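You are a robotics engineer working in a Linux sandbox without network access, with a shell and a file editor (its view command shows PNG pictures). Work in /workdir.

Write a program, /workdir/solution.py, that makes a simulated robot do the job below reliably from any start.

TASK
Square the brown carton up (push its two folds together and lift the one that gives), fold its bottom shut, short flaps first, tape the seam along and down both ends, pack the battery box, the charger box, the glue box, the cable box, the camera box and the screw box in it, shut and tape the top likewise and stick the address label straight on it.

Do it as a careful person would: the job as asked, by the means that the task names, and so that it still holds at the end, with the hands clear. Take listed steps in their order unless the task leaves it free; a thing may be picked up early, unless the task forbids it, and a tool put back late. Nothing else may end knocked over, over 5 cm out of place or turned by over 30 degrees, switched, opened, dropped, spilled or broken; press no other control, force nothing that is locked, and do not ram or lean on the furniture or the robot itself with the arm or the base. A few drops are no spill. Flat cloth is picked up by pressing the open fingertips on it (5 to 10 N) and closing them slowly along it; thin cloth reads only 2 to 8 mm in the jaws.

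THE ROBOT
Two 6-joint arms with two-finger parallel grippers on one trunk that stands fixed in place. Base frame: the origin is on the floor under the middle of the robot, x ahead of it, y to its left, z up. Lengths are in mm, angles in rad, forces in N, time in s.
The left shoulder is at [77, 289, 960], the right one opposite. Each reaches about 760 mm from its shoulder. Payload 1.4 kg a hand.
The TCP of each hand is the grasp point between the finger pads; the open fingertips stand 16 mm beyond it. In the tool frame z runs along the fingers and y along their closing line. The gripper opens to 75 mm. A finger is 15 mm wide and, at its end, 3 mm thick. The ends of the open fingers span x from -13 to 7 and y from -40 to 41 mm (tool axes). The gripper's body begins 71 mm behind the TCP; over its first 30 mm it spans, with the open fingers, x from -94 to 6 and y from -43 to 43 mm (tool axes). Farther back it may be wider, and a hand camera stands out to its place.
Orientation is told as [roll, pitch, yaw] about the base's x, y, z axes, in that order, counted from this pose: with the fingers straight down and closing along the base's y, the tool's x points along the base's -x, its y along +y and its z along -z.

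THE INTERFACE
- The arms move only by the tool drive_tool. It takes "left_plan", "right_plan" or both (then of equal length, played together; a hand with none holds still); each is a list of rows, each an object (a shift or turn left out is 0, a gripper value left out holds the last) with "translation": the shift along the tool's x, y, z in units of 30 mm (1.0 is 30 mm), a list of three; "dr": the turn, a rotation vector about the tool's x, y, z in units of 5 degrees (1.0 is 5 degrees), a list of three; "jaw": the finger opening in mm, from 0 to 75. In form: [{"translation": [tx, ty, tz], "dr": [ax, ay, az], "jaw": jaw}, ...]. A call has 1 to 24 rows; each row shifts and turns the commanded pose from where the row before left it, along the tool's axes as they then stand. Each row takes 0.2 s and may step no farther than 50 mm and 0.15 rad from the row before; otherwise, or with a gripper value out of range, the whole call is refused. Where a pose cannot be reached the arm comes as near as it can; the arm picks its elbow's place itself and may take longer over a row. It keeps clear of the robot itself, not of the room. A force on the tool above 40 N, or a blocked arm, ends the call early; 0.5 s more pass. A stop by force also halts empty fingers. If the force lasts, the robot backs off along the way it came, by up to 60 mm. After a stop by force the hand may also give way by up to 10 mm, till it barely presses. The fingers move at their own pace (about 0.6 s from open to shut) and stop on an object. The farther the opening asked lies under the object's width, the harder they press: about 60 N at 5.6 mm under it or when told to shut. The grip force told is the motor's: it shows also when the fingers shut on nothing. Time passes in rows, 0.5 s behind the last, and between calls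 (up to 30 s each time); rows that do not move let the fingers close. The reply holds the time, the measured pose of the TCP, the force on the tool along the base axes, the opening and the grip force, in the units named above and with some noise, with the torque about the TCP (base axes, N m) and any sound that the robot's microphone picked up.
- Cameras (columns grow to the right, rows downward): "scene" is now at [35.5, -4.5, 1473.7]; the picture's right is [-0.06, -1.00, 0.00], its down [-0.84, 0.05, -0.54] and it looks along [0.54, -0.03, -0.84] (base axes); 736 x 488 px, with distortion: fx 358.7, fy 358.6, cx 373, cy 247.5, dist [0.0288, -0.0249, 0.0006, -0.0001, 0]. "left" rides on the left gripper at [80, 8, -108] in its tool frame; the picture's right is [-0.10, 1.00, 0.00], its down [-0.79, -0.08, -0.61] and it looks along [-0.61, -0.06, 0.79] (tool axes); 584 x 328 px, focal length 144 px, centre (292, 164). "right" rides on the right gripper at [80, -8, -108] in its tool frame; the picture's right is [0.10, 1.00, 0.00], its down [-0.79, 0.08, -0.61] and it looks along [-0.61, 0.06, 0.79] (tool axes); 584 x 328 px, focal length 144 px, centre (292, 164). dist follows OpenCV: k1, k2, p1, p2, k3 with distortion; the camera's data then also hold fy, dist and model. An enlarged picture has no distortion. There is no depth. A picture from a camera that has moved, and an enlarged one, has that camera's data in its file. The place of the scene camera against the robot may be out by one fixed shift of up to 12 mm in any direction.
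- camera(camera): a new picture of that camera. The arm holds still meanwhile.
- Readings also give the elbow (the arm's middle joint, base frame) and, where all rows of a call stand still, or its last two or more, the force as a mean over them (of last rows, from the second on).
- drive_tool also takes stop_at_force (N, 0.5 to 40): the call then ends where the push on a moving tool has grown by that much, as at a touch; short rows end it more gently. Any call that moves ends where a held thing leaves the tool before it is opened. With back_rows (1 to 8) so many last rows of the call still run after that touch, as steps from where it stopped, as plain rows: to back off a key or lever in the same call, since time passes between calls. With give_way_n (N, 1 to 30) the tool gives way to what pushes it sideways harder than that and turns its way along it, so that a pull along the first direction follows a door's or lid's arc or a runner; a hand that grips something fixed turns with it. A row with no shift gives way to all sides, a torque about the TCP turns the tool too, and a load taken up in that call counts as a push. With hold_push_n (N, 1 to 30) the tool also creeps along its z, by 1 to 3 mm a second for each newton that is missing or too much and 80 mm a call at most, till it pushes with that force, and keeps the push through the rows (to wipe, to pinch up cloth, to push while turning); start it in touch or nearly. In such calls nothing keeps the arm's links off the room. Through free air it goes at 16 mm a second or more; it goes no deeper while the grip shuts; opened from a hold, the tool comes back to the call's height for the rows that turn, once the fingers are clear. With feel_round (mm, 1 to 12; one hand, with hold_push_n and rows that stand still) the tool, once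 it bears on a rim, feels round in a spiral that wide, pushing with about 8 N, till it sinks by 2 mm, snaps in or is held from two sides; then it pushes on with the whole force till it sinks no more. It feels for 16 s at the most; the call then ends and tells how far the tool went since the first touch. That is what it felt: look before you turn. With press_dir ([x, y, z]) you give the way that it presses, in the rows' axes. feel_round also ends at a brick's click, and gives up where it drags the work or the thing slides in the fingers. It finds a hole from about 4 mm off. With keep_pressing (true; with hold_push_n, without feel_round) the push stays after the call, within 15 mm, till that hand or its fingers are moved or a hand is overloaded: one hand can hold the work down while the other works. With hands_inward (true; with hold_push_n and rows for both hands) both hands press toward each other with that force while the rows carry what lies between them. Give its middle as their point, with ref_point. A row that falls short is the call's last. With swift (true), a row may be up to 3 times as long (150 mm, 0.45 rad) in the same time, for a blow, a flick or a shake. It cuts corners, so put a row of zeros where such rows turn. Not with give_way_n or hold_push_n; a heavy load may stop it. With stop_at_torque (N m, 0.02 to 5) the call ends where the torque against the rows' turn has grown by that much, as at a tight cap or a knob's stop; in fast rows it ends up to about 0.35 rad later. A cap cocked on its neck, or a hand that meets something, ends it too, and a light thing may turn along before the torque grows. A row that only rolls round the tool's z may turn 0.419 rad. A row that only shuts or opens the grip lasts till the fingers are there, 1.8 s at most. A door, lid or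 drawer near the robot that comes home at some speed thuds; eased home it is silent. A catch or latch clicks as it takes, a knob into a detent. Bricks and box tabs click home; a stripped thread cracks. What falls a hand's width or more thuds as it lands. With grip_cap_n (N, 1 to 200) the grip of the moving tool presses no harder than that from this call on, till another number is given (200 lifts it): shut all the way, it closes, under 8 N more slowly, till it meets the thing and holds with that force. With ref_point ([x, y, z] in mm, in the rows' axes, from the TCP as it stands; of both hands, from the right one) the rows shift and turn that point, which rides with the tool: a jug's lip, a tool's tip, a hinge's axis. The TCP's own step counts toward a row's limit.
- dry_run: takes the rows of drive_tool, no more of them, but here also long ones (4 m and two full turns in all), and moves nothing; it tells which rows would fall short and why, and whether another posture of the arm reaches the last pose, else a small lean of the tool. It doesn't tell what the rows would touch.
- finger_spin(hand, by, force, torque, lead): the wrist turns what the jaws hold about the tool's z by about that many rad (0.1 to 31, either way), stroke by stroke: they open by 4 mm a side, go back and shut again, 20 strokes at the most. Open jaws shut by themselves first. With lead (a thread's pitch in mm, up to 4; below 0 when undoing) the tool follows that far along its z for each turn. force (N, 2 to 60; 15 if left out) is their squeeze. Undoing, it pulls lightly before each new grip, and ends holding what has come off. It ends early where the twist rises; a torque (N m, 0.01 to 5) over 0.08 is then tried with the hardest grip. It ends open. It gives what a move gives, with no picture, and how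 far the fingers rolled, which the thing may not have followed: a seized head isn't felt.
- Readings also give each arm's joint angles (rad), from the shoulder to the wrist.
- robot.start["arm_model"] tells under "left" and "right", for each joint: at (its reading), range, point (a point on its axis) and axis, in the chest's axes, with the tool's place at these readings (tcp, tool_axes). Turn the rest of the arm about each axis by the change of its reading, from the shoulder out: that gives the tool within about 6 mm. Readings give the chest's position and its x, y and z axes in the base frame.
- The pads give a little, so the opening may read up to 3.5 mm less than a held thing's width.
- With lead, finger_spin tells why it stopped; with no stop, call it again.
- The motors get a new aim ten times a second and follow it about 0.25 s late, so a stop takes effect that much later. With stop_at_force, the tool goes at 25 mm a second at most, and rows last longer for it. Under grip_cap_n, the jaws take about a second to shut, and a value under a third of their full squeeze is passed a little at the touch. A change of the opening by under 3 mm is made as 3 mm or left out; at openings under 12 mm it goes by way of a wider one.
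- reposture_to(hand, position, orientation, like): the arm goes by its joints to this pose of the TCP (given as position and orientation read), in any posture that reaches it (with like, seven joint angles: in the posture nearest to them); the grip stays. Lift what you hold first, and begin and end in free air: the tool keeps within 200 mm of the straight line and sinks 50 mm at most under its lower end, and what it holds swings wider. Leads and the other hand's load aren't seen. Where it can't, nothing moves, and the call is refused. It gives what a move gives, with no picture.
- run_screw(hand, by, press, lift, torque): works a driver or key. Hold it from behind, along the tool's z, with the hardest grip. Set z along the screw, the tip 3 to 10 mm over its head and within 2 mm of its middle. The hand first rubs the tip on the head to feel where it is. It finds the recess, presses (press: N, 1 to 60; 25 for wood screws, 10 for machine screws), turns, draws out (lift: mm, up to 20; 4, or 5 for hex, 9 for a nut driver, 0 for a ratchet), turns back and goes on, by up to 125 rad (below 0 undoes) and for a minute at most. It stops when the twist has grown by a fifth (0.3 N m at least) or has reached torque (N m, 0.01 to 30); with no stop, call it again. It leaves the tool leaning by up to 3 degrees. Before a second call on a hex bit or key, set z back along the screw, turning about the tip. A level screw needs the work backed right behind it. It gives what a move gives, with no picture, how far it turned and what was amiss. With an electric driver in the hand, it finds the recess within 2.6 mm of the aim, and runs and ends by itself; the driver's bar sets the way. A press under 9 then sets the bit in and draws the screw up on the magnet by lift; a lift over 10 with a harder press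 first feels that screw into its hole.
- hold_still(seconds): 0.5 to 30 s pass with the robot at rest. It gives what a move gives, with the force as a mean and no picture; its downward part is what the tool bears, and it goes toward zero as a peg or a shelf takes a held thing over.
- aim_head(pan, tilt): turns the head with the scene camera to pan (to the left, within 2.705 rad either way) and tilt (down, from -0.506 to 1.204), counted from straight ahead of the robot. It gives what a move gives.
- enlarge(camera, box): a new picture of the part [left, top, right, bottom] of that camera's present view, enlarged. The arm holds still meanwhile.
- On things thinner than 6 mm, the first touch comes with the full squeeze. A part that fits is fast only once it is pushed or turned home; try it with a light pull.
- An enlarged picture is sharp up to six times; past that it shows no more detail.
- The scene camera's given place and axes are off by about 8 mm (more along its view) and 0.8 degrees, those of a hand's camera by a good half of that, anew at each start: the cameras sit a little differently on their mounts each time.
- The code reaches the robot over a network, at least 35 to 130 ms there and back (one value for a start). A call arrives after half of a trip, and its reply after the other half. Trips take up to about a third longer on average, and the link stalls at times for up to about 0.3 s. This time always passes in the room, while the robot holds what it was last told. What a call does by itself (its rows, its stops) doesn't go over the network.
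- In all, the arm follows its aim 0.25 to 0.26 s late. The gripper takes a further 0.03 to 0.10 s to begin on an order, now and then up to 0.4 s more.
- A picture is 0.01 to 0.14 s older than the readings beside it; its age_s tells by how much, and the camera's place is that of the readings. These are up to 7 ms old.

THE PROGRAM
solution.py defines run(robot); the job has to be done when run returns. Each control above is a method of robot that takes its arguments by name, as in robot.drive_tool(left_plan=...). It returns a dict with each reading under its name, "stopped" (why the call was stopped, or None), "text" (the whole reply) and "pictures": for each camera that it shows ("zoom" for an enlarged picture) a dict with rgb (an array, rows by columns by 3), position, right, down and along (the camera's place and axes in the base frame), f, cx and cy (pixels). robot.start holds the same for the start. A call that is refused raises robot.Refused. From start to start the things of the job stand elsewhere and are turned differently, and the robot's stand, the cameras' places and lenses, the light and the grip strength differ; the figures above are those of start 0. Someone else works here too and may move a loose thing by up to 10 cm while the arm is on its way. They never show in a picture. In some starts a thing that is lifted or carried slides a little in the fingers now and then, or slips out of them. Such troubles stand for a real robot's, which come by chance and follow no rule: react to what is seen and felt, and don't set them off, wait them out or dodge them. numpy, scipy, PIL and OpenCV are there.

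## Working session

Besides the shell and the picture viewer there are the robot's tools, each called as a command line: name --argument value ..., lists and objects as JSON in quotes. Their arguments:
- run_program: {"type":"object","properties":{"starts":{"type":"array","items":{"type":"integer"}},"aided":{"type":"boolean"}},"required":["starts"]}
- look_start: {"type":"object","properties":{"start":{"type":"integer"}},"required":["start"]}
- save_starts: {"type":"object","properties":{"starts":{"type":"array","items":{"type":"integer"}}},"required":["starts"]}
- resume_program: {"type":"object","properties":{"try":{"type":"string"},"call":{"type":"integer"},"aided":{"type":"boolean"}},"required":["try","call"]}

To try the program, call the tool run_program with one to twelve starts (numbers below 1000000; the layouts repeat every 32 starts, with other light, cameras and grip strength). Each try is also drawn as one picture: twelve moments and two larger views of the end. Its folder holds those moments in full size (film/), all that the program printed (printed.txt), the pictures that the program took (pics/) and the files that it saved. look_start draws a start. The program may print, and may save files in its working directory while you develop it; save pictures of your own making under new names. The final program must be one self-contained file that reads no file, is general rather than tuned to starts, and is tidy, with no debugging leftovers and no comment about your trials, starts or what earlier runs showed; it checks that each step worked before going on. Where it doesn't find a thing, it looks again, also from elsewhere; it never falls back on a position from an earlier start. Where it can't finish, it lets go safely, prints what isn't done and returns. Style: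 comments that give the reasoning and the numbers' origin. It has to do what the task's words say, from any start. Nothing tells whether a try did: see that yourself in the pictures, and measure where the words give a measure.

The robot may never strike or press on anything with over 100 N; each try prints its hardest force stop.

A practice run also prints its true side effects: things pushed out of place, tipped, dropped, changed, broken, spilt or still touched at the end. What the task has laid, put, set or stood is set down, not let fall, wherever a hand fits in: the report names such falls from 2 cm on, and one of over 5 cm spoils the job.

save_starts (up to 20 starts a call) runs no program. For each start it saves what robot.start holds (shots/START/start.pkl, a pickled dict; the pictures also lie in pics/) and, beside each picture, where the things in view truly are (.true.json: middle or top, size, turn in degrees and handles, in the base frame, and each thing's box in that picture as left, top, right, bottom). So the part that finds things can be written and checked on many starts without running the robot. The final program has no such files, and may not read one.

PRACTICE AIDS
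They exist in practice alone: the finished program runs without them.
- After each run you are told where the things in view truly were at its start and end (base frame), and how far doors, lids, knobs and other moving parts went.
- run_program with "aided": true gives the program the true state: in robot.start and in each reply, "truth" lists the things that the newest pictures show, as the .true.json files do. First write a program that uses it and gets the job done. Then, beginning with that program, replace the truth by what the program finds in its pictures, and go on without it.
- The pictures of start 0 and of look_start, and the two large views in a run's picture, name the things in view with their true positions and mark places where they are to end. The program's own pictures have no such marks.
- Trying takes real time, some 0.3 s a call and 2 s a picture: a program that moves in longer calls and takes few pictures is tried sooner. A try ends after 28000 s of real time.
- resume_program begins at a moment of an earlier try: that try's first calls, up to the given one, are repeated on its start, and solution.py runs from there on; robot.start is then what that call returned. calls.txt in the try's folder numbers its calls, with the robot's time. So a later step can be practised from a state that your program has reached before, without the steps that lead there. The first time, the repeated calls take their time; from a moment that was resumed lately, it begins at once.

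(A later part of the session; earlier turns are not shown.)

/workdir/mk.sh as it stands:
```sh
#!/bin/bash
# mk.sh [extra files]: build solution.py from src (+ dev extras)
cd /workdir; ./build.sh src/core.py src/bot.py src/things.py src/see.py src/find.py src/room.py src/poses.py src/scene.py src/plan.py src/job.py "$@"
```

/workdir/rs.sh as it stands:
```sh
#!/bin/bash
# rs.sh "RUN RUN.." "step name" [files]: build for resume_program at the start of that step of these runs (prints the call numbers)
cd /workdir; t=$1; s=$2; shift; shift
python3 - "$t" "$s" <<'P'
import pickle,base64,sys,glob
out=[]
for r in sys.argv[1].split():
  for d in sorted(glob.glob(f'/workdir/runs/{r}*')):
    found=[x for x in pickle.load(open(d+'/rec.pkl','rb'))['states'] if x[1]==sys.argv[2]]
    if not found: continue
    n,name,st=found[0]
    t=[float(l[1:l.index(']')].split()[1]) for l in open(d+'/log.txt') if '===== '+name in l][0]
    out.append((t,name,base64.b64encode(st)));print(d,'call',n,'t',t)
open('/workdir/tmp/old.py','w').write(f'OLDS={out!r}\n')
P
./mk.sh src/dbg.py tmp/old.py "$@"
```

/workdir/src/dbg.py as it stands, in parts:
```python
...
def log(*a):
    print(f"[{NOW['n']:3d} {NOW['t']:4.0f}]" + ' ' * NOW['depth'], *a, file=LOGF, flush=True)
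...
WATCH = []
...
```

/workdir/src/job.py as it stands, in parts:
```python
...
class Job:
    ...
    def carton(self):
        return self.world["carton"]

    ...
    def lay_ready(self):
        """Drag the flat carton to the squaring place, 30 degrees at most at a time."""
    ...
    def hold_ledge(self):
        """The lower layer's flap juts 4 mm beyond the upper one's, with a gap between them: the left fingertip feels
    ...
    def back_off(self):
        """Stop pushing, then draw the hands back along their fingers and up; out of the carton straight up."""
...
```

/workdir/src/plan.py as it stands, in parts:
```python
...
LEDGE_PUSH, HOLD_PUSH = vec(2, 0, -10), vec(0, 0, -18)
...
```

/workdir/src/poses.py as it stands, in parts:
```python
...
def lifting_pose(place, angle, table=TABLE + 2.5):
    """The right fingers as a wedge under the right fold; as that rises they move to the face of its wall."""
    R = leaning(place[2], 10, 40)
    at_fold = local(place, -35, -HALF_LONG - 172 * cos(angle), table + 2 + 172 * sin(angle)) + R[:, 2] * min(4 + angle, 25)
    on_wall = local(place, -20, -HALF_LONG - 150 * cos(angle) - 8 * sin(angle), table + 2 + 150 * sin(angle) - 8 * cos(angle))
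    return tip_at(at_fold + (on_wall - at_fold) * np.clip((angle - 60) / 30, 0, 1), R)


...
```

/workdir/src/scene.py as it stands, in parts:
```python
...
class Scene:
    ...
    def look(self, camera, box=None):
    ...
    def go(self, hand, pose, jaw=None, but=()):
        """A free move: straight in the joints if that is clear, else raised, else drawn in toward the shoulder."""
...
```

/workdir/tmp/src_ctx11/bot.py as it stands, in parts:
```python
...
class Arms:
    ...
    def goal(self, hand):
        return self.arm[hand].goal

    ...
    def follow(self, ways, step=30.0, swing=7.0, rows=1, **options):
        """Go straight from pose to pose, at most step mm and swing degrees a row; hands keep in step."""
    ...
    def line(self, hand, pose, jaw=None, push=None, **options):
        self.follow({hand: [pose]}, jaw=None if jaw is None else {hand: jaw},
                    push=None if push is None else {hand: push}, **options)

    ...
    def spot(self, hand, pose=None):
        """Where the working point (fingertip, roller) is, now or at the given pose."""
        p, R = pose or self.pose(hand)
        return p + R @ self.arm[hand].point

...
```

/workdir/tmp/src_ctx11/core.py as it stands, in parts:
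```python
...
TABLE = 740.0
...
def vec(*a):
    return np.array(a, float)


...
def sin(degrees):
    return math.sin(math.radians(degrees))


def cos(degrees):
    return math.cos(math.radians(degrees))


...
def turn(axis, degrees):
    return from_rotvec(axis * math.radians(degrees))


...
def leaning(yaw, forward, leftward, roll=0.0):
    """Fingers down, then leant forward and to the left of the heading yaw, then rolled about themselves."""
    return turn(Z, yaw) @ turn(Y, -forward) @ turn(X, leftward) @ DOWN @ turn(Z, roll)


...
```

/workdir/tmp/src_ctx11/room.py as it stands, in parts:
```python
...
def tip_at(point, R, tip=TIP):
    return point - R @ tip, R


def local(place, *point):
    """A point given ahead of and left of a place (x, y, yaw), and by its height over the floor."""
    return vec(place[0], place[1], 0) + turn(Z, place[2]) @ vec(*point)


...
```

```bash
cd /workdir && n=$(grep -n '===== tape the top' runs/072_start25/log.txt | head -1 | cut -d: -f1); sed -n "$n,+62p" runs/072_start25/log.txt | cut -c1-230; grep PLAN runs/072_start25/log.txt
```

```text
[710 1255] ===== tape the top
[710 1255] > tape
[711 1255]  FIT carton 1.00 [711] [396.9 -52.7  -1.7  90.3  90.   60.8  89.7  89.8  87.8  53.   85.9  53.5   3. ] | true inside [409.0, -49.0, 748.0] -91.0 
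[711 1255]  > carry
[712 1259]   m17 l:[401 111 811] lag[ 1 -1 -1] P[0 0 0] w0 
[713 1264]   m17 r:[ 392 -217  811] lag[0 1 0] P[0 0 0] w0 
[715 1264]   FIT carton 0.63 [714, 715] [396.5 -51.3  -1.9  90.8  90.   60.8  89.7  89.8  87.8  53.   85.9  53.5   3. ] | true inside [409.0, -49.0, 748.0] -91.0 lb=90 lw=90 lt=91 ft=53 bt=53 rb=90 rw=90 rt=90 
[716 1265]   m1 l:[398  90 811] lag[ 3 -1  0] P[0 0 0] w0 r:[ 392 -195  811] lag[0 4 0] P[0 0 0] w0 
[717 1265]   m1 l:[403  89 811] lag[-2  0 -1] P[0 0 0] w0 r:[ 391 -191  810] lag[1 0 1] P[0 0 0] w0 
[718 1266]   m1 l:[402  89 811] lag[-1  0  0] P[0 0 0] w0 
[719 1268]   m3 l:[405  74 811] lag[-5  0 -1] P[0 0 0] w0 r:[ 390 -176  809] lag[3 0 1] P[0 0 0] w0 
[720 1269]   m4 l:[405  71 812] lag[-5  1 -2] P[ 0 -8  0] w0 r:[ 390 -173  810] lag[ 2 -1  1] P[0 8 0] w0 
[721 1270]   m1 l:[403  71 818] lag[-3  1 -1] P[ 0 -8  3] w0 r:[ 393 -172  821] lag[ 0 -2 -3] P[0 8 3] w0 
[722 1271]   m4 l:[396  57 824] lag[-9  2 -6] P[ 1 -8  3] w0 r:[ 430 -185  823] lag[-2  1 -5] P[-1  8  3] w0 
[723 1272]   m4 l:[383  41 824] lag[-9  1 -6] P[ 3 -7  3] w0 r:[ 465 -190  824] lag[-3  2 -6] P[-3  7  3] w0 
[726 1276]   m4 l:[364  26 815] lag[0 0 0] P[0 0 0] w0 r:[ 503 -195  820] lag[0 0 0] P[0 0 0] w0 
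[726 1276]   EXC carry Failed('a move was cut short (stopped in row 4 (left hand): the arm was blocked (hand on something outside); the commanded pose is now the measured one)')
[726 1276]  EXC tape Failed('a move was cut short (stopped in row 4 (left hand): the arm was blocked (hand on something outside); the commanded pose is now the measured one)')
[726 1276] > back_off
[727 1277]  m3 l:[364  26 815] lag[0 0 0] P[0 0 0] w0 r:[ 503 -195  820] lag[0 0 0] P[0 0 0] w0 
[728 1279]  m6 l:[348  41 875] lag[-1  1  1] P[0 0 0] w0 
[729 1281]  m5 r:[ 491 -224  869] lag[2 0 3] P[0 0 0] w0 
[729 1281] > tape
[730 1285]  m19 l:[151 544 984] lag[ 0 -1  0] P[0 0 0] w0 
[731 1290]  m18 r:[ 152 -543  985] lag[-1  0 -1] P[0 0 0] w0 
[732 1290]  FIT carton 0.06 [732] [419.8 -73.    1.6  92.3  90.   61.1  89.7  89.8  87.8  39.1  85.9  53.4   3. ] | true inside [441.0, -86.0, 748.0] -57.0 
[734 1291]  FIT carton 0.36 [734] [470.4 -97.1 -53.4  92.7  90.   63.1  88.4  86.8  87.8  53.   85.9  53.4   3. ] | true inside [441.0, -86.0, 748.0] -57.0 
[734 1291]  FIT carton 0.24 [734] [ 434.4 -100.6  -30.4   94.7   90.    60.6   89.3   89.8   87.7   53.3   82.5   53.5    3. ] | true inside [441.0, -86.0, 748.0] -57.0 
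[734 1291]  FIT carton 0.19 [734] [ 441.5 -105.7  -14.1   91.4   90.    60.6   89.7   89.8   87.8   47.8   82.3   53.5    3. ] | true inside [441.0, -86.0, 748.0] -57.0 
[734 1291]  FIT carton 0.21 [734] [ 462.5 -101.3    3.9   95.1   90.    60.7   89.7   89.8   87.8   50.4   79.4   53.5    3. ] | true inside [441.0, -86.0, 748.0] -57.0 
[734 1291]  FIT carton 0.97 [734] [428.7 -88.2  33.3  90.7  89.9  61.5  89.7  89.8  87.8  50.8  81.1  52.6   3. ] | true inside [441.0, -86.0, 748.0] -57.0 
[734 1291]  FIT carton 1.00 [734] [428.7 -88.1  33.4  90.4  89.9  62.7  89.7  89.8  87.8  52.1  81.1  52.7   3. ] | true inside [441.0, -86.0, 748.0] -57.0 
[734 1291]  FIT carton 1.00 [734] [428.7 -88.2  33.4  90.4  89.9  62.6  89.7  89.8  87.8  52.2  81.1  52.7   3. ] | true inside [441.0, -86.0, 748.0] -57.0 
[735 1291]  FIT carton 0.98 [735] [429.6 -89.   33.5  90.8  89.9  72.1  89.7  89.8  87.8  52.   82.4  53.5   3. ] | true inside [441.0, -86.0, 748.0] -57.0 
[735 1291]  > carry
[736 1296]   m19 l:[340  48 810] lag[-1 -1  0] P[0 0 0] w0 
[737 1301]   m19 r:[ 520 -226  811] lag[-1  1  0] P[0 0 0] w0 
[739 1301]   FIT carton 0.61 [738, 739] [431.5 -87.8  32.8  90.1  89.9  72.1  89.7  89.8  87.8  52.   82.4  53.5   3. ] | true inside [441.0, -86.0, 748.0] -57.0 fb=90 lw=90 bb=90 lt=91 ft=52 bt=53 rb=90 rw=90 rt=89 
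[740 1302]   m1 l:[357  29 812] lag[-1  1 -1] P[0 0 0] w0 r:[ 505 -205  806] lag[2 0 5] P[0 0 0] w0 
[741 1303]   m1 l:[356  29 810] lag[0 1 0] P[0 0 0] w0 r:[ 508 -207  811] lag[ 0  1 -1] P[0 0 0] w0 
[742 1304]   m3 l:[362  17 809] lag[2 0 2] P[0 0 0] w0 r:[ 500 -194  812] lag[-1  1 -2] P[0 0 0] w0 
[743 1305]   m4 l:[364  17 810] lag[ 1 -1  0] P[ 4 -7  0] w0 r:[ 497 -191  813] lag[ 1  0 -2] P[-4  7  0] w0 
[744 1306]   m1 l:[366  15 819] lag[-1  0 -1] P[ 4 -7  3] w0 LEAD79/0.16 r:[ 499 -191  824] lag[-1  0 -6] P[-4  7  3] w0 
[747 1309]   m1 l:[358  15 811] lag[-1 -1  0] P[0 0 0] w0 r:[ 515 -194  825] lag[0 0 0] P[0 0 0] w0 
[747 1309]   EXC carry Failed('a move was cut short (stopped in row 1 (left hand): the arm was blocked; the commanded pose is now the measured one)')
[747 1309]  EXC tape Failed('a move was cut short (stopped in row 1 (left hand): the arm was blocked; the commanded pose is now the measured one)')
[747 1309] > back_off
[748 1310]  m3 l:[359  16 811] lag[-1 -1  0] P[0 0 0] w0 r:[ 515 -195  825] lag[0 1 0] P[0 0 0] w0 
[749 1312]  m6 l:[342  32 872] lag[-1 -1  0] P[0 0 0] w0 
[750 1314]  m5 r:[ 505 -225  873] lag[2 0 4] P[0 0 0] w0 
[750 1314] > tape
[751 1318]  m19 l:[150 544 980] lag[ 2 -2  4] P[0 0 0] w0 
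[752 1322]  m19 r:[ 151 -543  982] lag[0 1 2] P[0 0 0] w0 
[753 1322]  FIT carton 0.96 [753] [435.7 -93.5  37.1  90.8  88.5  75.9  89.7  89.8  87.8  51.8  82.   53.2   3. ] | true inside [441.0, -86.0, 748.0] -57.0 
[753 1322]  > carry
[754 1327]   m19 l:[336  38 809] lag[ 1 -1  1] P[0 0 0] w0 
[755 1332]   m19 r:[ 533 -224  810] lag[1 0 0] P[0 0 0] w0 
[757 1332]   FIT carton 0.52 [756, 757] [437.9 -92.9  36.2  90.2  88.5  75.9  89.7  89.8  87.8  51.8  82.   53.2   3. ] | true inside [441.0, -86.0, 748.0] -57.0 fb=90 lw=90 bb=90 lt=90 ft=52 bt=53 rb=90 rw=90 rt=89 
[758 1332]   m1 l:[357  20 811] lag[-2  0 -1] P[0 0 0] w0 r:[ 518 -207  804] lag[2 1 6] P[0 0 0] w0 
[759 1333]   m1 r:[ 521 -206  814] lag[-1  0 -3] P[0 0 0] w0 
[760 1334]   m1 r:[ 519 -207  812] lag[ 2  1 -1] P[0 0 0] w0 
[761 1335]   m3 l:[364  10 808] lag[ 0 -2  3] P[0 0 0] w0 r:[ 513 -195  813] lag[-1  1 -3] P[0 0 0] w0 
[762 1337]   m4 l:[365   9 809] lag[ 0 -2  1] P[ 5 -6  0] w0 r:[ 509 -191  813] lag[ 2 -1 -2] P[-5  6  0] w0 
[ 42   80] PLAN [400. -50.   0.] [440. -95.  44.] [400. -50.   0.] [ 485. -120.    0.] table [ 282. -853.  902.  476.] board [ 777.  -209.5    0. ]
```

```bash
cd /workdir && n=$(grep -n '===== tape the top' runs/072_start19/log.txt | head -1 | cut -d: -f1); sed -n "$n,+32p" runs/072_start19/log.txt | cut -c1-230; n=$(grep -n '===== tape the top' runs/072_start26/log.txt | head -1 | cut -d: -f1); sed -n "$n,+70p" runs/072_start26/log.txt | cut -c1-200
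```

```text
[713 1268] ===== tape the top
[713 1268] > tape
[714 1268]  FIT carton 0.99 [714] [395.5 -53.6   0.4  90.   90.   59.7  87.8  92.4  87.5  52.   84.8  53.4   3. ] | true inside [404.0, -50.0, 748.0] -89.0 
[714 1268]  > carry
[715 1273]   m17 l:[395 112 808] lag[-1 -3  2] P[0 0 0] w0 
[716 1277]   m17 r:[ 398 -218  807] lag[-2  1  4] P[0 0 0] w0 
[718 1277]   FIT carton 0.51 [717, 718] [394.8 -49.7   1.5  92.9  90.   59.7  87.8  92.4  87.5  52.   84.8  53.4   3. ] | true inside [404.0, -50.0, 748.0] -89.0 lb=90 lw=90 bb=90 lt=91 bt=53 ft=53 rb=90 rw=90 rt=89 
[719 1278]   m1 l:[391  93 805] lag[ 0 -3  5] P[0 0 0] w0 r:[ 400 -190  807] lag[-2  1  4] P[0 0 0] w0 
[720 1279]   m1 l:[393  90 812] lag[-2  0 -2] P[0 0 0] w0 r:[ 402 -190  809] lag[-3  0  2] P[0 0 0] w0 
[721 1280]   m1 l:[389  91 805] lag[2 0 5] P[0 0 0] w0 r:[ 398 -190  808] lag[1 0 2] P[0 0 0] w0 
[722 1281]   m3 l:[397  73 810] lag[-5  2  0] P[0 0 0] w0 r:[ 396 -176  808] lag[2 2 3] P[0 0 0] w0 
[723 1282]   m4 l:[396  70 811] lag[-4  3  0] P[ 0 -8  0] w0 r:[ 395 -174  809] lag[3 1 2] P[0 8 0] w0 
[724 1283]   m1 l:[395  70 822] lag[-3  3 -4] P[ 0 -8  3] w0 r:[ 400 -173  820] lag[-2  1 -3] P[0 8 3] w0 
[725 1285]   m4 l:[383  52 825] lag[-5  4 -7] P[ 2 -8  3] w0 r:[ 440 -184  827] lag[-10   0  -9] P[-2  8  3] w0 
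[726 1286]   m4 l:[370  30 825] lag[-5  6 -8] P[ 3 -7  3] w0 r:[ 470 -191  828] lag[-10   0 -11] P[-3  7  3] w0 
[727 1288]   m4 l:[358   7 824] lag[-4  4 -7] P[ 4 -7  3] w0 r:[ 495 -191  828] lag[ -6  -3 -10] P[-4  7  3] w0 
[728 1289]   m4 l:[348 -19 822] lag[-3  3 -5] P[ 6 -6  3] w0 r:[ 519 -192  828] lag[ -4  -2 -10] P[-6  6  3] w0 
[729 1290]   m1 l:[346 -19 812] lag[-1  2 -1] P[ 6 -6  0] w0 r:[ 515 -193  808] lag[ 1 -1  2] P[-6  6  0] w0 
[730 1291]   m4 l:[342 -16 807] lag[3 0 4] P[0 0 0] w0 r:[ 517 -195  807] lag[-1  2  4] P[0 0 0] w0 
[731 1293]   m5 l:[316  12 811] lag[1 1 0] P[0 0 0] w0 r:[ 548 -224  815] lag[-5  1 -5] P[0 0 0] w0 
[732 1297]  m20 l:[152 544 985] lag[-1 -1 -1] P[0 0 0] w0 
[733 1302]  m20 r:[ 154 -543  983] lag[-3  1  1] P[0 0 0] w0 
[734 1302]  FIT carton 0.97 [734] [ 427.4 -107.6   44.2   90.2   89.9   72.7   87.8   92.4   87.5   52.3   80.2   53.3    3. ] | true inside [404.0, -50.0, 748.0] -89.0 
[734 1302]  > take gun
[735 1306]   m14 r:[ 431 -584  806] lag[-1  1  2] P[0 0 0] w45 
[736 1306]   FIT gun 0.99 [736] [ 479.  -543.8   20.4] | true [488.0, -543.0, 769.0] 21.0 tilt 0 @736
[737 1307]   m2 r:[ 431 -582  780] lag[-1  2  1] P[0 0 0] w45 
[738 1308]   m1 r:[ 432 -581  781] lag[-1  1  0] P[0 0 0] w45 
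[739 1308]   m1 r:[ 430 -580  780] lag[0 0 1] P[0 0 0] w45 
[740 1310]   m4 r:[ 428 -577  750] lag[ 2 -3  3] P[0 0 0] w45 
[741 1310]   m1 r:[ 435 -582  755] lag[-5  3 -2] P[0 0 0] w45 
[742 1312]   m1 r:[ 438 -584  757] lag[-7  4 -4] P[0 0 0] w22 
[743 1312]   m1 r:[ 438 -584  757] lag[-7  4 -4] P[0 0 0] w22 
[567 1027] ===== tape the top
[567 1027] > tape
[568 1027]  FIT carton 0.98 [568] [370.  -80.9  -0.1  90.1  90.   58.   87.2  89.2  88.   53.   84.4  53.8   3. ] | true inside [373.0, -83.0, 748.0] -90.0 
[568 1027]  > carry
[569 1031]   m17 l:[371  81 812] lag[-1  1 -1] P[0 0 0] w0 
[570 1035]   m14 r:[ 367 -241  810] lag[ 2 -3  1] P[0 0 0] w0 
[572 1035]   FIT carton 0.71 [571, 572] [369.7 -79.2  -0.   90.8  90.   58.   87.2  89.2  88.   53.   84.4  53.8   3. ] | true inside [373.0, -83.0, 748.0] -90.0 lb=90 lw=90 lt=94 ft=53 bt=53 rb=90 rw
[573 1036]   m1 l:[369  59 811] lag[ 1  2 -1] P[0 0 0] w0 r:[ 366 -215  809] lag[ 4 -4  2] P[0 0 0] w0 
[574 1036]   m1 l:[373  60 812] lag[-3  1 -2] P[0 0 0] w0 r:[ 367 -217  809] lag[ 3 -2  1] P[0 0 0] w0 
[575 1037]   m1 l:[372  60 812] lag[-2  1 -2] P[0 0 0] w0 r:[ 368 -219  810] lag[ 1 -1  0] P[0 0 0] w0 
[576 1038]   m3 l:[370  46 811] lag[ 0 -1 -1] P[0 0 0] w0 r:[ 371 -205  809] lag[-1  1  1] P[0 0 0] w0 
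[577 1040]   m4 l:[371  41 813] lag[-1  3 -3] P[ 0 -8  0] w0 r:[ 369 -201  811] lag[ 1 -1 -1] P[0 8 0] w0 
[578 1041]   m1 l:[366  41 820] lag[ 4  2 -3] P[ 0 -8  3] w0 r:[ 374 -200  821] lag[-4 -2 -4] P[0 8 3] w0 
[579 1042]   m4 l:[365  30 826] lag[-7  3 -9] P[ 1 -8  3] w0 r:[ 406 -207  824] lag[-5 -2 -7] P[-1  8  3] w0 
[580 1044]   m4 l:[353  14 826] lag[-6  4 -8] P[ 3 -7  3] w0 r:[ 435 -211  825] lag[-2 -2 -7] P[-3  7  3] w0 
[581 1045]   m4 l:[343  -3 825] lag[-6  3 -7] P[ 4 -7  3] w0 r:[ 463 -210  825] lag[ 0 -1 -7] P[-4  7  3] w0 
[582 1047]   m4 l:[332 -19 821] lag[-2 -3 -3] P[ 5 -6  3] w0 r:[ 489 -204  824] lag[ 2 -4 -6] P[-5  6  3] w0 
[583 1047]   m1 l:[332 -19 813] lag[-2 -3 -3] P[ 5 -6  0] w0 r:[ 487 -206  813] lag[ 4 -2 -3] P[-5  6  0] w0 
[584 1049]   m4 l:[331 -18 812] lag[-2 -4 -1] P[0 0 0] w0 r:[ 489 -210  810] lag[2 2 1] P[0 0 0] w0 
[585 1050]   m5 l:[303  11 810] lag[ 0 -3  1] P[0 0 0] w0 r:[ 519 -238  810] lag[-2  0  0] P[0 0 0] w0 
[586 1055]  m20 l:[150 544 987] lag[ 2 -2 -3] P[0 0 0] w0 
[587 1060]  m20 r:[ 152 -540  983] lag[ 0 -2  1] P[0 0 0] w0 
[588 1060]  FIT carton 0.97 [588] [ 408.6 -111.9   39.3   90.3   89.8   71.4   87.2   89.2   88.    52.4   83.9   53.4    3. ] | true inside [373.0, -83.0, 748.0] -90.0 
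[588 1060]  > take gun
[589 1064]   m16 r:[ 349 -695  810] lag[ 1 -1 -2] P[0 0 0] w45 
[590 1064]   FIT gun 0.98 [590] [ 406.5 -674.3    5.7] | true [406.0, -676.0, 769.0] 5.0 tilt 0 @590
[591 1065]   m2 r:[ 348 -693  781] lag[ 3 -4  0] P[0 0 0] w45 
[592 1065]   m1 r:[ 346 -691  776] lag[ 4 -6  5] P[0 0 0] w45 
[593 1066]   m1 r:[ 350 -695  780] lag[ 1 -2  1] P[0 0 0] w45 
[594 1067]   m1 r:[ 353 -698  781] lag[-3  1  0] P[0 0 0] w45 
[595 1068]   m4 r:[ 350 -695  747] lag[ 1 -2  6] P[0 0 0] w45 
[596 1069]   m1 r:[ 354 -703  756] lag[-4  6 -3] P[0 0 0] w45 
[597 1070]   m1 r:[ 355 -703  758] lag[-5  6 -5] P[0 0 0] w22 
[598 1071]   m1 r:[ 355 -703  758] lag[-5  6 -5] P[0 0 0] w22 
[599 1073]   m5 r:[ 355 -702  815] lag[-5  5 -7] P[0 0 0] w22 
[600 1073]  FIT carton 0.98 [600] [ 408.7 -112.1   39.3   90.4   88.9   73.7   87.2   89.2   88.    52.3   83.5   53.5    3. ] | true inside [373.0, -83.0, 748.0] -90.0 
[600 1073]  > lay_tape
[603 1081]   m24 r:[ 589 -566  915] lag[0 0 0] P[0 0 0] w0 
[603 1081]   EXC lay_tape Failed('a move was cut short (stopped in row 24 (right hand): the held thing left the tool; the commanded pose is now the measured one)')
[603 1081]  EXC tape Failed('a move was cut short (stopped in row 24 (right hand): the held thing left the tool; the commanded pose is now the measured one)')
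[603 1081] > back_off
[604 1082]  m3 l:[150 545 988] lag[0 0 0] P[0 0 0] w0 r:[ 596 -562  931] lag[ -6  -5 -17] P[0 0 0] w0 
[605 1083]  m1 l:[150 545 988] lag[0 0 0] P[0 0 0] w0 
[606 1084]  m6 r:[ 558 -565  963] lag[ 2 -1  5] P[0 0 0] w0 
[606 1084] > tape
[607 1087]  m12 r:[ 152 -543  984] lag[-1  1  0] P[0 0 0] w0 
[608 1087]  FIT carton 0.97 [608] [ 408.7 -112.1   39.3   90.4   88.    73.8   87.2   89.2   88.    52.2   83.1   53.5    3. ] | true inside [373.0, -83.0, 748.0] -90.0 
[611 1088]  FIT gun 0.63 [611] [ 683.2 -512.8  114.1] | true [686.0, -517.0, 769.0] 117.0 tilt 0 @606
[611 1088]  > park gun
[611 1088]   EXC park Failed('the gun could not be picked up')
[611 1088]  EXC tape Failed('the gun could not be picked up')
[611 1088] > back_off
[612 1091]  m3 l:[149 545 988] lag[0 0 0] P[0 0 0] w0 r:[ 152 -542  984] lag[ 0 -2  0] P[0 0 0] w0 
[613 1092]  m1 l:[149 545 988] lag[0 0 0] P[0 0 0] w0 
[614 1092]  m1 r:[ 152 -542  984] lag[ 0 -1  0] P[0 0 0] w0 
[614 1092] > tape
[615 1092]  FIT carton 0.97 [615] [ 408.7 -112.    39.3   90.4   87.    73.7   87.2   89.2   88.    52.1   82.6   53.5    3. ] | true inside [373.0, -83.0, 748.0] -90.0 
[615 1092]  > park gun
[615 1092]   EXC park Failed('the gun could not be picked up')
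[615 1092]  EXC tape Failed('the gun could not be picked up')
[615 1092] > back_off
[616 1094]  m3 l:[149 545 988] lag[0 0 0] P[0 0 0] w0 r:[ 152 -541  984] lag[ 0 -2  0] P[0 0 0] w0 
[617 1094]  m1 l:[149 546 988] lag[1 0 0] P[0 0 0] w0 
[618 1095]  m1 r:[ 152 -541  983] lag[ 0 -1  0] P[0 0 0] w0 
[618 1095] ===== put the tape gun back
[618 1095] > return_gun
[618 1095]  > take gun
[618 1095]   EXC take Failed('the right hand cannot reach [ 721. -556.  824.]')
[618 1095]  EXC return_gun Failed('the right hand cannot reach [ 721. -556.  824.]')
[618 1095] > back_off
[619 1096]  m3 l:[149 546 988] lag[0 0 0] P[0 0 0] w0 r:[ 152 -541  983] lag[0 0 0] P[0 0 0] w0 
```

```bash
cd /workdir && grep -h LEAD runs/077*/log.txt runs/078*/log.txt | cut -c1-120 | head -30; echo; grep -ho 'LEAD[0-9]*/[0-9.]*' runs/07[2-8]*/log.txt | sort -t D -k2 -n | tail -8
```

```text
[ 64  506]   m2 l:[432 -42 924] lag[ 4 -6  1] P[  0   0 -18] w0 LEAD79/0.19  | roller [ -6 -22  11] g21 slide [-3  0  0]
[ 65  507]   m2 l:[432 -42 924] lag[ 4 -6  0] P[  0   0 -18] w0 LEAD79/0.20  | roller [ -6 -22  11] g21 slide [-3  0  0]
[ 44  584]    m2 l:[393 -69 925] lag[ 5 -3  1] P[  0   0 -18] w41 LEAD87/0.11 
[ 45  585]    m2 l:[393 -69 925] lag[ 5 -3  0] P[  0   0 -18] w41 LEAD87/0.11 
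[ 62  606]   m6 l:[451 -30 926] lag[ 4 -6  0] P[  0   0 -18] w0 LEAD84/0.21  | roller [  4 -16  11] g21 slide [-2  0  0]
[ 63  607]   m2 l:[450 -30 926] lag[ 5 -6  0] P[  0   0 -18] w0 LEAD82/0.21  | roller [  4 -16  11] g21 slide [-2  0  0]
[ 64  608]   m2 l:[450 -30 926] lag[ 5 -6  0] P[  0   0 -18] w0 LEAD82/0.21  | roller [  4 -16  11] g21 slide [-2  0  0]

LEAD91/0.19
LEAD91/0.19
LEAD92/0.16
LEAD92/0.16
LEAD92/0.17
LEAD92/0.17
LEAD92/0.17
LEAD92/0.19
```

```bash
cd /workdir && ls runs/072_start26 runs/072_start26/film; sed -n '595,606p' runs/072_start26/calls.txt | cut -c1-260
```

```text
runs/072_start26:
calls.txt
film
film.png
log.txt
pics
printed.txt
rec.pkl
solution.py

runs/072_start26/film:
00_0s.png
01_39s.png
02_78s.png
03_141s.png
04_204s.png
05_287s.png
06_397s.png
07_540s.png
08_703s.png
09_875s.png
10_1027s.png
11_1103s.png
595 1068.3 s drive_tool
596 1069.0 s drive_tool
597 1070.5 s drive_tool
598 1071.3 s drive_tool
599 1073.0 s drive_tool
600 1073.1 s enlarge
601 1079.2 s drive_tool
602 1079.9 s reposture_to
603 1080.7 s reposture_to
604 1081.8 s drive_tool
605 1082.6 s drive_tool
606 1084.3 s drive_tool
```

```bash
cd /workdir && grep -l 'left the tool' runs/*/log.txt runs/*/printed.txt 2>/dev/null; grep -H 'slipped' runs/*/printed.txt | head; for r in runs/06[2-9]* runs/07*; do [ -f $r/log.txt ] && echo $r gun:$(grep -c '> take gun' $r/log.txt) all:$(grep -c '> take ' $r/log.txt) slip: $(grep 'FIT slip' $r/log.txt | sed 's/.*\] \[\(.*\)\] | true.*/\1/' | tr -s ' ' | tr '\n' '|'); done; cat runs/072_start26/printed.txt
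```

```text
runs/064_start26/log.txt
runs/068_start0/log.txt
runs/072_start25/log.txt
runs/072_start26/log.txt
runs/064_start26/printed.txt
runs/068_start0/printed.txt
runs/072_start25/printed.txt
runs/072_start26/printed.txt
runs/068_start0/printed.txt:the battery has slipped out
runs/072_start25/printed.txt:the charger has slipped out
runs/072_start26/printed.txt:the gun has slipped out
runs/062_start19 gun:2 all:4 slip: 6.5 -0.7 -1.1 -1.4 -3. 1.3|
runs/062_start25 gun:0 all:12 slip:
runs/062_start26 gun:1 all:5 slip:
runs/063_start14 gun:0 all:0 slip:
runs/063_start25 gun:0 all:0 slip:
runs/063_start4 gun:0 all:0 slip:
runs/064_start19 gun:2 all:4 slip: -0.9 -1.6 -5.3 -1.5 -1.3 2.1|
runs/064_start26 gun:2 all:7 slip: -1.7 0.1 -2.9 0.2 -1. 0.7|
runs/065_start26 gun:1 all:1 slip: -3.7 0.4 2.5 0.9 -1.6 0.2|
runs/066_start19 gun:0 all:0 slip:
runs/067_start26 gun:1 all:1 slip:
runs/068_start0 gun:5 all:17 slip: -0.1 -0.1 -1.7 0.1 -0.8 0.4|
runs/068_start19 gun:2 all:6 slip:
runs/069_start25 gun:0 all:0 slip:
runs/070_start25 gun:0 all:0 slip:
runs/071_start0 gun:0 all:0 slip:
runs/072_start0 gun:5 all:10 slip: 0.3 1. -4.2 0.1 -1. -0.3| 0.2 1.1 -0.7 0.5 -1.2 -0.5|-0.4 0.7 -2.3 0.4 -1.1 -0.4|
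runs/072_start19 gun:5 all:13 slip: -1.9 -1.3 -2.3 -1.3 -0.8 1.7|-1.2 -1.2 -1.9 -1.3 -1.1 1.5|-4.6 -1.2 2.1 -0.4 -1.8 0.9|
runs/072_start25 gun:4 all:16 slip: -0.6 -0.5 -4. 0.1 -1.2 0.6| 0.9 -0.2 -1.8 0.1 -0.9 0.8|
runs/072_start26 gun:6 all:13 slip: -1.9 -0.6 -0.9 -0.4 -1.3 0.5|
runs/073_start26 gun:3 all:3 slip: -3. -0.5 -0.6 -0.5 -1.2 0.5|-2.2 -0.5 -1.4 -0.3 -5.2 0.7| 1.2 -0.4 -1.5 -0.4 -3.8 0.8|
runs/074_start0 gun:3 all:3 slip: -0.8 1. 0.9 0.6 -1.2 -0.5|-1.3 0.3 -0.7 0.4 -0.9 -0.1| 1.1 -0.1 -2.9 0.4 -1. 0.4|
runs/075_start26 gun:1 all:1 slip: -1.8 -0.1 -3.2 -0.4 -1.1 -0.1|
runs/076_start26 gun:1 all:1 slip: -1.3 -0.4 -1.3 -0.4 -3.6 0.8|
runs/077_start26 gun:1 all:1 slip: 3.5 -0.3 -2.6 -0.4 -5.1 0.6|
runs/078_start0 gun:1 all:1 slip: -0. 0.8 -0.4 0.4 -1. -0.7|
tape the top: a move was cut short (stopped in row 24 (right hand): the held thing left the tool; the commanded pose is now the measured one)
the gun has slipped out
tape the top: the gun could not be picked up
tape the top: the gun could not be picked up
put the tape gun back: the right hand cannot reach [ 721. -556.  824.]
put the tape gun back: the right hand cannot reach [ 721. -556.  824.]
put the tape gun back: the right hand cannot reach [ 721. -556.  824.]
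Not done: tape the top; stick the label on; put the tape gun back
```

View /workdir/runs/072_start26/film.png

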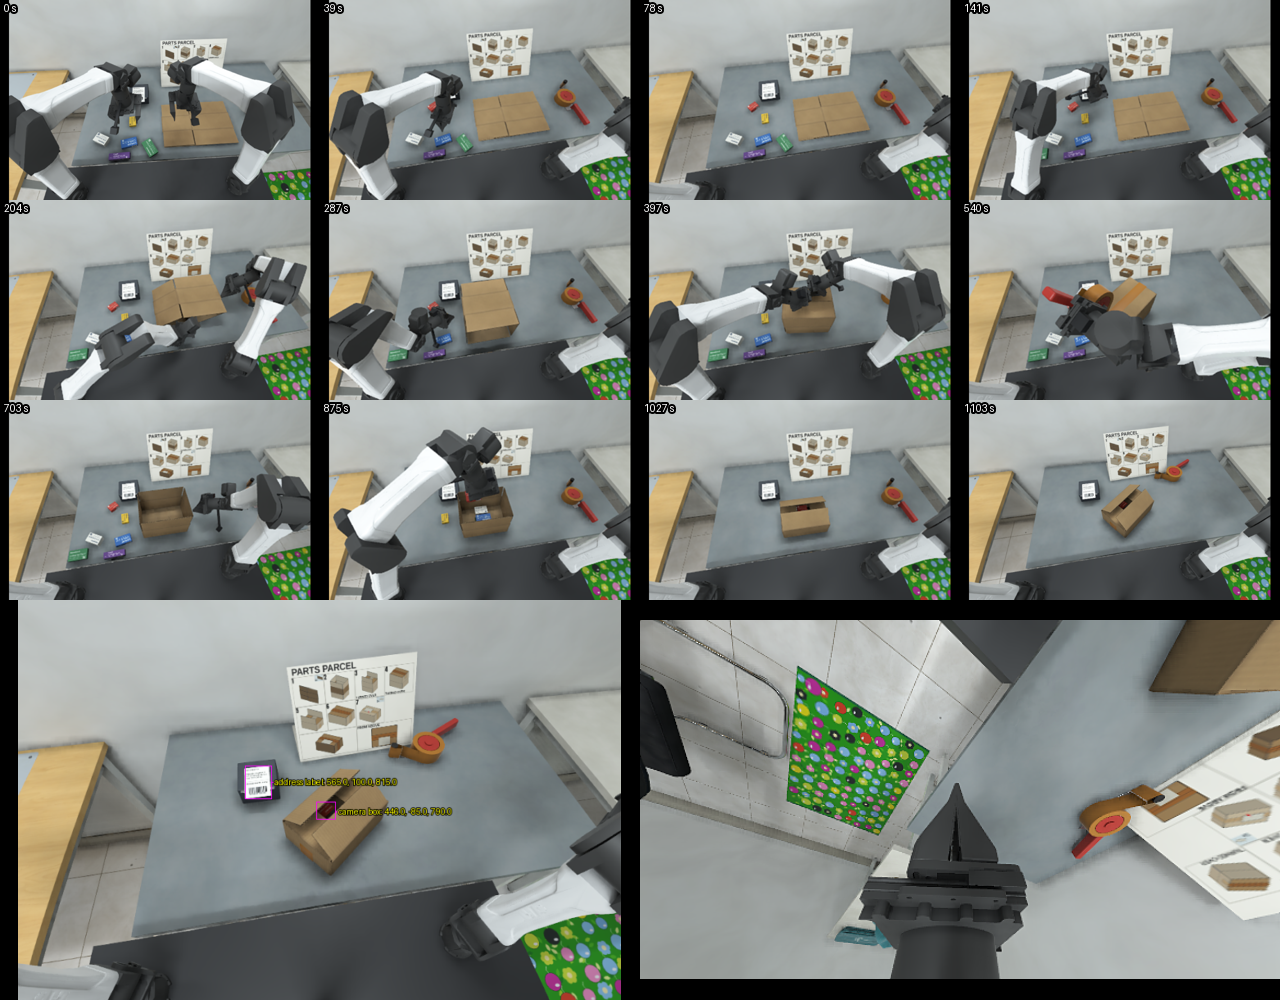

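```bash
cd /workdir && for r in 064_start26 068_start0 072_start25; do echo == $r; grep -m1 -B9 -A14 'EXC.*left the tool' runs/$r/log.txt | cut -c1-150; done
```

```text
== 064_start26
[460  811]  m18 l:[352 -65 970] lag[2 3 2] P[0 0 0] w45 
[461  812]  m1 l:[353 -64 970] lag[0 1 2] P[0 0 0] w45 
[462  815]  m11 l:[388 -60 807] lag[4 2 6] P[0 0 0] w45 
[463  816]  m3 l:[396 -57 794] lag[  4   0 -11] P[0 0 0] w45 
[464  817]  m1 l:[398 -58 792] lag[ 2  1 -9] P[0 0 0] w46 
[465  818]  m1 l:[399 -58 792] lag[ 2  1 -8] P[0 0 0] w46 
[466  819]  m3 l:[400 -58 791] lag[  1   1 -20] P[0 0 0] w46 
[467  820]  m1 l:[407 -65 778] lag[-7  8 -7] P[0 0 0] w56 
[468  821]  m6 l:[395 -58 796] lag[0 0 0] P[0 0 0] w54 stopped in row 5 (left hand): the held thing left the tool; the commanded pose is now the measu
[468  821]  EXC pack Failed('a move was cut short (stopped in row 5 (left hand): the held thing left the tool; the commanded pose is now the measured 
[468  821] > back_off
[469  823]  m3 l:[394 -58 795] lag[1 0 1] P[0 0 0] w54 r:[ 151 -546  986] lag[0 1 0] P[0 0 0] w0 
[470  824]  m6 l:[383 -55 862] lag[ 0 -2  2] P[0 0 0] w54 
[471  826]  m4 r:[ 152 -548 1019] lag[-1  4  7] P[0 0 0] w0 
[471  826] > pack charger
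[472  831]  m24 l:[216 539 973] lag[-64   3  11] P[0 0 0] w0 
[473  832]  m3 l:[151 542 982] lag[0 0 2] P[0 0 0] w0 
[474  833]  m2 r:[ 152 -543  979] lag[-1  1  5] P[0 0 0] w0 
[475  833]  FIT carton 0.00 [475] [351.2 -39.8   6.7  89.7  90.   66.5  87.   90.2   1.4   3.7   0.6   1.8   3. ] | true inside [395.0, 207.0, 748.0] 
[477  834]  FIT carton 0.34 [477] [346.9 284.4 -46.1 120.7  90.   66.4  86.7  90.5  17.4   3.2  -1.8   0.5   3. ] | true inside [395.0, 207.0, 748.0] 
[477  834]  FIT carton 0.24 [477] [341.3 223.4 -29.3  82.1  90.   66.2  86.9  90.2  -5.9   4.9  -2.8  -5.2   3. ] | true inside [395.0, 207.0, 748.0] 
[477  834]  FIT carton 0.58 [477] [383.8 212.2   8.6  86.7  90.   64.6  86.   90.2  -2.   -0.8   5.4  -4.    3. ] | true inside [395.0, 207.0, 748.0] 
[477  834]  FIT carton 0.99 [477] [391.9 211.   13.1  89.6  90.   66.4  84.7  90.2  -0.4   1.7   6.1  -0.3   3. ] | true inside [395.0, 207.0, 748.0] 
[477  834]  FIT carton 0.99 [477] [392.  211.   13.1  89.6  90.   66.4  85.8  90.2  -0.3   1.7   5.5  -0.3   3. ] | true inside [395.0, 207.0, 748.0] 
== 068_start0
[497  882]   FIT battery 0.99 [497] [491.9 361.4 -89.8] | true [492.0, 367.0, 749.0] -89.0 tilt 0 @497
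[498  883]   m2 l:[499 331 773] lag[-7 13  2] P[0 0 0] w75 
[499  884]   m1 l:[493 334 773] lag[-1  9  2] P[0 0 0] w75 
[500  885]   m1 l:[491 341 772] lag[1 3 3] P[0 0 0] w75 
[501  886]   m1 l:[491 343 774] lag[1 0 1] P[0 0 0] w75 
[502  887]   m4 l:[490 343 745] lag[2 0 1] P[0 0 0] w75 
[503  889]   m1 l:[488 343 742] lag[4 0 5] P[0 0 0] w51 
[504  890]   m1 l:[488 343 742] lag[4 0 5] P[0 0 0] w51 
[505  892]   m5 l:[498 344 798] lag[0 0 0] P[0 0 0] w0 stopped in row 5 (left hand): the held thing left the tool; the commanded pose is now the measu
[505  892]   EXC take Failed('a move was cut short (stopped in row 5 (left hand): the held thing left the tool; the commanded pose is now the measured
[505  892]  EXC pack Failed('a move was cut short (stopped in row 5 (left hand): the held thing left the tool; the commanded pose is now the measured 
[505  892] > back_off
[506  894]  m3 l:[498 345 798] lag[0 0 0] P[0 0 0] w0 r:[ 145 -540  986] lag[ 3 -1  2] P[0 0 0] w0 
[507  896]  m6 l:[496 350 866] lag[1 0 2] P[0 0 0] w0 
[508  896]  m1 r:[ 145 -540  986] lag[ 3 -1  2] P[0 0 0] w0 
[508  896] > pack battery
[509  901]  m21 l:[152 543 983] lag[-1  0  1] P[0 0 0] w0 
[510  901]  FIT carton 0.99 [510] [386.1 -33.8  -0.1  88.9  90.   67.1  87.6  92.8   0.2   3.9  -0.1   1.    3. ] | true inside [387.0, -29.0, 748.0] 
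[513  902]  FIT battery 1.00 [513] [497.4 360.2 -89.9] | true [497.0, 364.0, 749.0] -90.0 tilt 0 @513
[513  902]  > take battery
[514  908]   m22 l:[498 341 802] lag[0 1 0] P[0 0 0] w75 
[515  908]   FIT battery 1.00 [515] [497.2 358.  -90.4] | true [497.0, 364.0, 749.0] -90.0 tilt 0 @515
[516  909]   m2 l:[497 339 775] lag[0 1 0] P[0 0 0] w75 
[517  910]   m1 l:[494 340 771] lag[3 0 4] P[0 0 0] w75 
== 072_start25
[ 95  155]    FIT charger 1.00 [95] [591.7 264.5 -39.9] | true [601.0, 267.0, 757.0] 140.0 tilt 0 @95
[ 96  156]    m2 l:[589 263 786] lag[3 1 1] P[0 0 0] w71 
[ 97  157]    m1 l:[587 266 780] lag[ 5 -1  7] P[0 0 0] w71 
[ 98  158]    m1 l:[593 265 787] lag[-1 -1  0] P[0 0 0] w71 
[ 99  159]    m4 l:[595 265 762] lag[-3 -1 -3] P[0 0 0] w71 
[100  160]    m1 l:[590 265 756] lag[2 0 3] P[0 0 0] w71 
[101  161]    m1 l:[590 266 756] lag[ 2 -2  3] P[0 0 0] w46 
[102  162]    m1 l:[589 265 755] lag[ 3 -1  4] P[0 0 0] w46 
[105  166]    m5 l:[593 265 810] lag[0 0 0] P[0 0 0] w0 
[105  166]    EXC take Failed('a move was cut short (stopped in row 5 (left hand): the held thing left the tool; the commanded pose is now the measure
[105  166]   EXC park Failed('a move was cut short (stopped in row 5 (left hand): the held thing left the tool; the commanded pose is now the measured
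[105  166]  EXC make_room Failed('a move was cut short (stopped in row 5 (left hand): the held thing left the tool; the commanded pose is now the meas
[105  166] > back_off
[106  168]  m3 l:[593 265 810] lag[0 0 0] P[0 0 0] w0 r:[ 346 -691  807] lag[0 0 0] P[0 0 0] w38 
[107  169]  m6 l:[583 273 876] lag[ 1 -1  2] P[0 0 0] w0 
[108  171]  m4 r:[ 346 -689  847] lag[ 0 -1  5] P[0 0 0] w38 
[108  171] > make_room
[109  175]  m19 l:[150 543 984] lag[2 0 0] P[0 0 0] w0 
[110  178]  m12 r:[ 151 -542  984] lag[ 0 -1  0] P[0 0 0] w0 
[113  179]  FIT charger 1.00 [113] [584.2 272.1 -35.4] | true [596.0, 274.0, 757.0] 145.0 tilt 0 @113
[113  179]  > park charger
[113  179]   > take charger
[114  184]    m19 l:[584 272 813] lag[0 0 1] P[0 0 0] w70 
[115  184]    FIT charger 1.00 [115] [588.4 270.7 -35.5] | true [596.0, 274.0, 757.0] 145.0 tilt 0 @115
```

```bash
cd /workdir && for r in 072_start19 068_start19; do echo == $r; grep -B7 -A1 'EXC square_once' runs/$r/log.txt | cut -c1-190; done; echo; for r in 072_start19 072_start25 072_start26 072_start0; do echo == $r; grep -A12 'r:.*P\[ *0  *0 -4\]' runs/$r/log.txt | grep -A3 'r:.*P\[ *0  *0 -4\]' | grep -v ' l:' | head -12 | cut -c1-100; done
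```

```text
== 072_start19
[122  206]   m5 l:[345 -80 743] lag[ 3 -2  3] P[  2   0 -10] w0 
[123  210]  m13 r:[ 452 -366  770] lag[ 2 -2  1] P[0 0 0] w0 
[124  211]  m2 r:[ 453 -366  750] lag[ 1 -2  1] P[0 0 0] w0 
[125  211]  m1 r:[ 450 -368  749] lag[ 4 -1  3] P[0 0 0] w0 
[126  212]  m1 r:[ 455 -369  753] lag[-2  1 -1] P[0 0 0] w0 
[127  214]  m4 r:[ 455 -372  738] lag[-2  3  1] P[ 0  0 -4] w0 
[130  217]  m7 r:[ 454 -356  743] lag[0 0 0] P[0 0 0] w0 
[130  217]  EXC square_once Failed('a move was cut short (stopped in row 6 (right hand): the force on the tool passed its limit at 40 N (the readings are from after the stop); the commanded 
[130  217] > back_off
--
[151  249]   m1 l:[348 -84 748] lag[-1  1 -1] P[0 0 0] w0 
[152  250]   m1 l:[347 -81 746] lag[ 0 -1  1] P[0 0 0] w0 
[153  252]   m5 l:[346 -81 743] lag[ 2 -2  2] P[  2   0 -10] w0 
[154  255]  m13 r:[ 452 -369  771] lag[-1 -1  1] P[0 0 0] w0 
[155  256]  m2 r:[ 451 -368  751] lag[ 1 -1  0] P[0 0 0] w0 
[156  257]  m4 r:[ 449 -369  738] lag[ 2 -1  1] P[ 0  0 -4] w0 
[159  261]  m7 r:[ 449 -355  740] lag[0 0 0] P[0 0 0] w0 
[159  261]  EXC square_once Failed('a move was cut short (stopped in row 7 (right hand): the force on the tool passed its limit at 40 N (the readings are from after the stop); the commanded 
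[159  261] > back_off
== 068_start19
[159  254]   m5 l:[347 -80 743] lag[ 1 -2  2] P[  2   0 -10] w0 
[160  257]  m13 r:[ 455 -368  770] lag[-1 -1  1] P[0 0 0] w0 
[161  258]  m2 r:[ 452 -367  751] lag[ 1 -2  0] P[0 0 0] w0 
[162  259]  m1 r:[ 454 -369  749] lag[0 1 3] P[0 0 0] w0 
[163  260]  m1 r:[ 453 -367  750] lag[ 0 -1  2] P[0 0 0] w0 
[164  261]  m4 r:[ 454 -369  738] lag[0 1 0] P[ 0  0 -4] w0 
[165  263]  m7 r:[ 452 -349  743] lag[0 0 0] P[0 0 0] w0 stopped in row 7 (right hand): the force on the tool passed its limit at 40 N (the readings are from after the stop); the commanded p
[165  263]  EXC square_once Failed('a move was cut short (stopped in row 7 (right hand): the force on the tool passed its limit at 40 N (the readings are from after the stop); the commanded 
[165  263] > back_off

== 072_start19
--
[127  214]  m4 r:[ 455 -372  738] lag[-2  3  1] P[ 0  0 -4] w0 
[130  217]  m7 r:[ 454 -356  743] lag[0 0 0] P[0 0 0] w0 
[130  217]  EXC square_once Failed('a move was cut short (stopped in row 6 (right hand): the force o
[130  217] > back_off
--
[156  257]  m4 r:[ 449 -369  738] lag[ 2 -1  1] P[ 0  0 -4] w0 
[159  261]  m7 r:[ 449 -355  740] lag[0 0 0] P[0 0 0] w0 
[159  261]  EXC square_once Failed('a move was cut short (stopped in row 7 (right hand): the force o
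[159  261] > back_off
--
[184  301]  m4 r:[ 456 -374  738] lag[1 4 0] P[ 0  0 -4] w0 
== 072_start25
--
[177  282]  m4 r:[ 457 -426  738] lag[-2  2  0] P[ 0  0 -4] w0 
[178  284]  m7 r:[ 460 -402  740] lag[-6 -2 -2] P[ 0  5 -4] w0 
[179  285]  m5 r:[ 462 -400  767] lag[-5  2 -7] P[0 2 3] w0 
[180  289]  m16 r:[ 470 -365  838] lag[-12  12  -6] P[0 1 1] w0 
--
--
[267  470]  FOLDED inside [409.0, -54.0, 921.0] -96.0 lb=90 fb=90 lw=91 bb=86 rb=92 rw=91 
--
== 072_start26
--
[113  197]  m4 r:[ 410 -470  737] lag[0 2 1] P[ 0  0 -4] w0 
[114  198]  m7 r:[ 413 -449  739] lag[-3  1 -2] P[ 0  5 -4] w0 
[115  200]  m5 r:[ 415 -446  763] lag[-4  3 -5] P[0 2 3] w0 
[116  204]  m16 r:[ 425 -413  833] lag[-11  15  -3] P[0 1 1] w0 
--
== 072_start0
--
[181  296]  m4 r:[ 447 -464  739] lag[1 0 0] P[ 0  0 -4] w0 
[182  298]  m7 r:[ 448 -444  740] lag[-1  0 -1] P[ 0  5 -4] w0 
[183  300]  m5 r:[ 451 -440  765] lag[-2  3 -5] P[0 2 3] w0 
[184  304]  m16 r:[ 457 -407  834] lag[-7 14 -2] P[0 1 1] w0 
--
--
[273  488]  FOLDED inside [381.0, -42.0, 921.0] -96.0 lb=90 fb=90 bb=81 lw=92 rw=92 rb=90 
```

```bash
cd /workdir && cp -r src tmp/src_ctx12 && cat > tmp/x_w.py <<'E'
def watch_walls(arms): return f"lw={TRUTH.get('left wall',{}).get('now')} F{np.round(arms.reply['right_contact_force'])}"
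def square_up(self):
    arms, scene = self.arms, self.scene
    self.lay_ready(); self.hold_ledge(); scene.look('scene')
    place, K = self.carton[:3], turn(Z, self.carton[2]); hold = arms.goal('left')
    WATCH[:] = [watch_walls]
    res = {}
    for rep in range(4):
      for var in ((40, 4, 5, 3), (40, 3, 4, 1.5), (50, 3, 4, 1.5), (50, 2, 3, 1.5), (50, 4, 5, 3)):
        lean, down, side, step = var
        R = leaning(place[2], 10, lean)
        def pose(y, z): return tip_at(local(place, -35, y, z), R)
        log('VAR', var)
        try:
            if arms.goal('right')[0][2] > 850: scene.go('right', pose(-306, TABLE + 32), jaw=0, but=['carton'])
            arms.line('right', pose(-306, TABLE + 12), step=10)
            arms.line('right', pose(-306, TABLE - 1), push=-down * Z, step=4)
            table = arms.spot('right')[2]
            if rep == 0 and var[0] == 40 and step == 3:
                for k in range(1, 8): arms.line('right', pose(-306 + 20 * k / 7, table), push=K @ vec(0, side * k / 7, -down), step=5)
            else: arms.line('right', pose(-286, table), push=K @ vec(0, side, -down), step=step)
            a = TRUTH['left wall']['now']
            arms.follow({'right': [(tip_at(arms.spot('right', lifting_pose(place, an, table)), R)) for an in (3, 6, 10)]}, push={'right': K @ vec(0, sin(40), cos(10)) * 3}, step=6)
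            b = TRUTH['left wall']['now']
            res.setdefault(var, []).append((round(a), round(b)))
            arms.line('right', pose(-296, table + 3), push=0 * Z, step=5)
            arms.line('right', pose(-315, TABLE + 14), step=8)
        except Failed as e:
            res.setdefault(var, []).append(str(e)[40:110]); 
            arms.line('right', pose(-315, TABLE + 14), step=8)
            arms.line('left', hold, push=K @ LEDGE_PUSH, rows=5)
    for k, v in res.items(): print(k, v)
    self.back_off()
Job.square_up = square_up
STOP_AFTER = 'square the carton up'
Job.return_gun = lambda self: None
E
./rs.sh "072" "square the carton up" tmp/x_w.py; grep -n 'lw=' runs/072_start19/log.txt | head -3 | cut -c1-200
```

```text
/workdir/runs/072_start0 call 147 t 232.0
/workdir/runs/072_start19 call 91 t 150.0
/workdir/runs/072_start25 call 142 t 221.0
/workdir/runs/072_start26 call 75 t 128.0
130:[111  194]   FIT carton 0.75 [111] [476.2 -60.9   2.2   2.    0.    0.    0.    0.    0.    0.    0.    0.    0. ] | true inside [436.0, -57.0, 828.0] -88.0 lb=0 fb=0 lw=2 bb=0 rb=-0 rw=2 
161:[140  238]   FIT carton 0.61 [140] [475.6 -62.4   1.9   2.    0.    0.    0.    0.    0.    0.    0.    0.    0. ] | true inside [440.0, -58.0, 829.0] -88.0 lb=-0 fb=-0 lw=2 bb=0 rb=-0 rw=2 
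192:[169  283]   FIT carton 0.78 [169] [481.9 -62.7   1.6   2.    0.    0.    0.    0.    0.    0.    0.    0.    0. ] | true inside [441.0, -59.0, 829.0] -88.0 lb=-0 fb=-0 lw=2 bb=0 rb=-0 rw=2 
```

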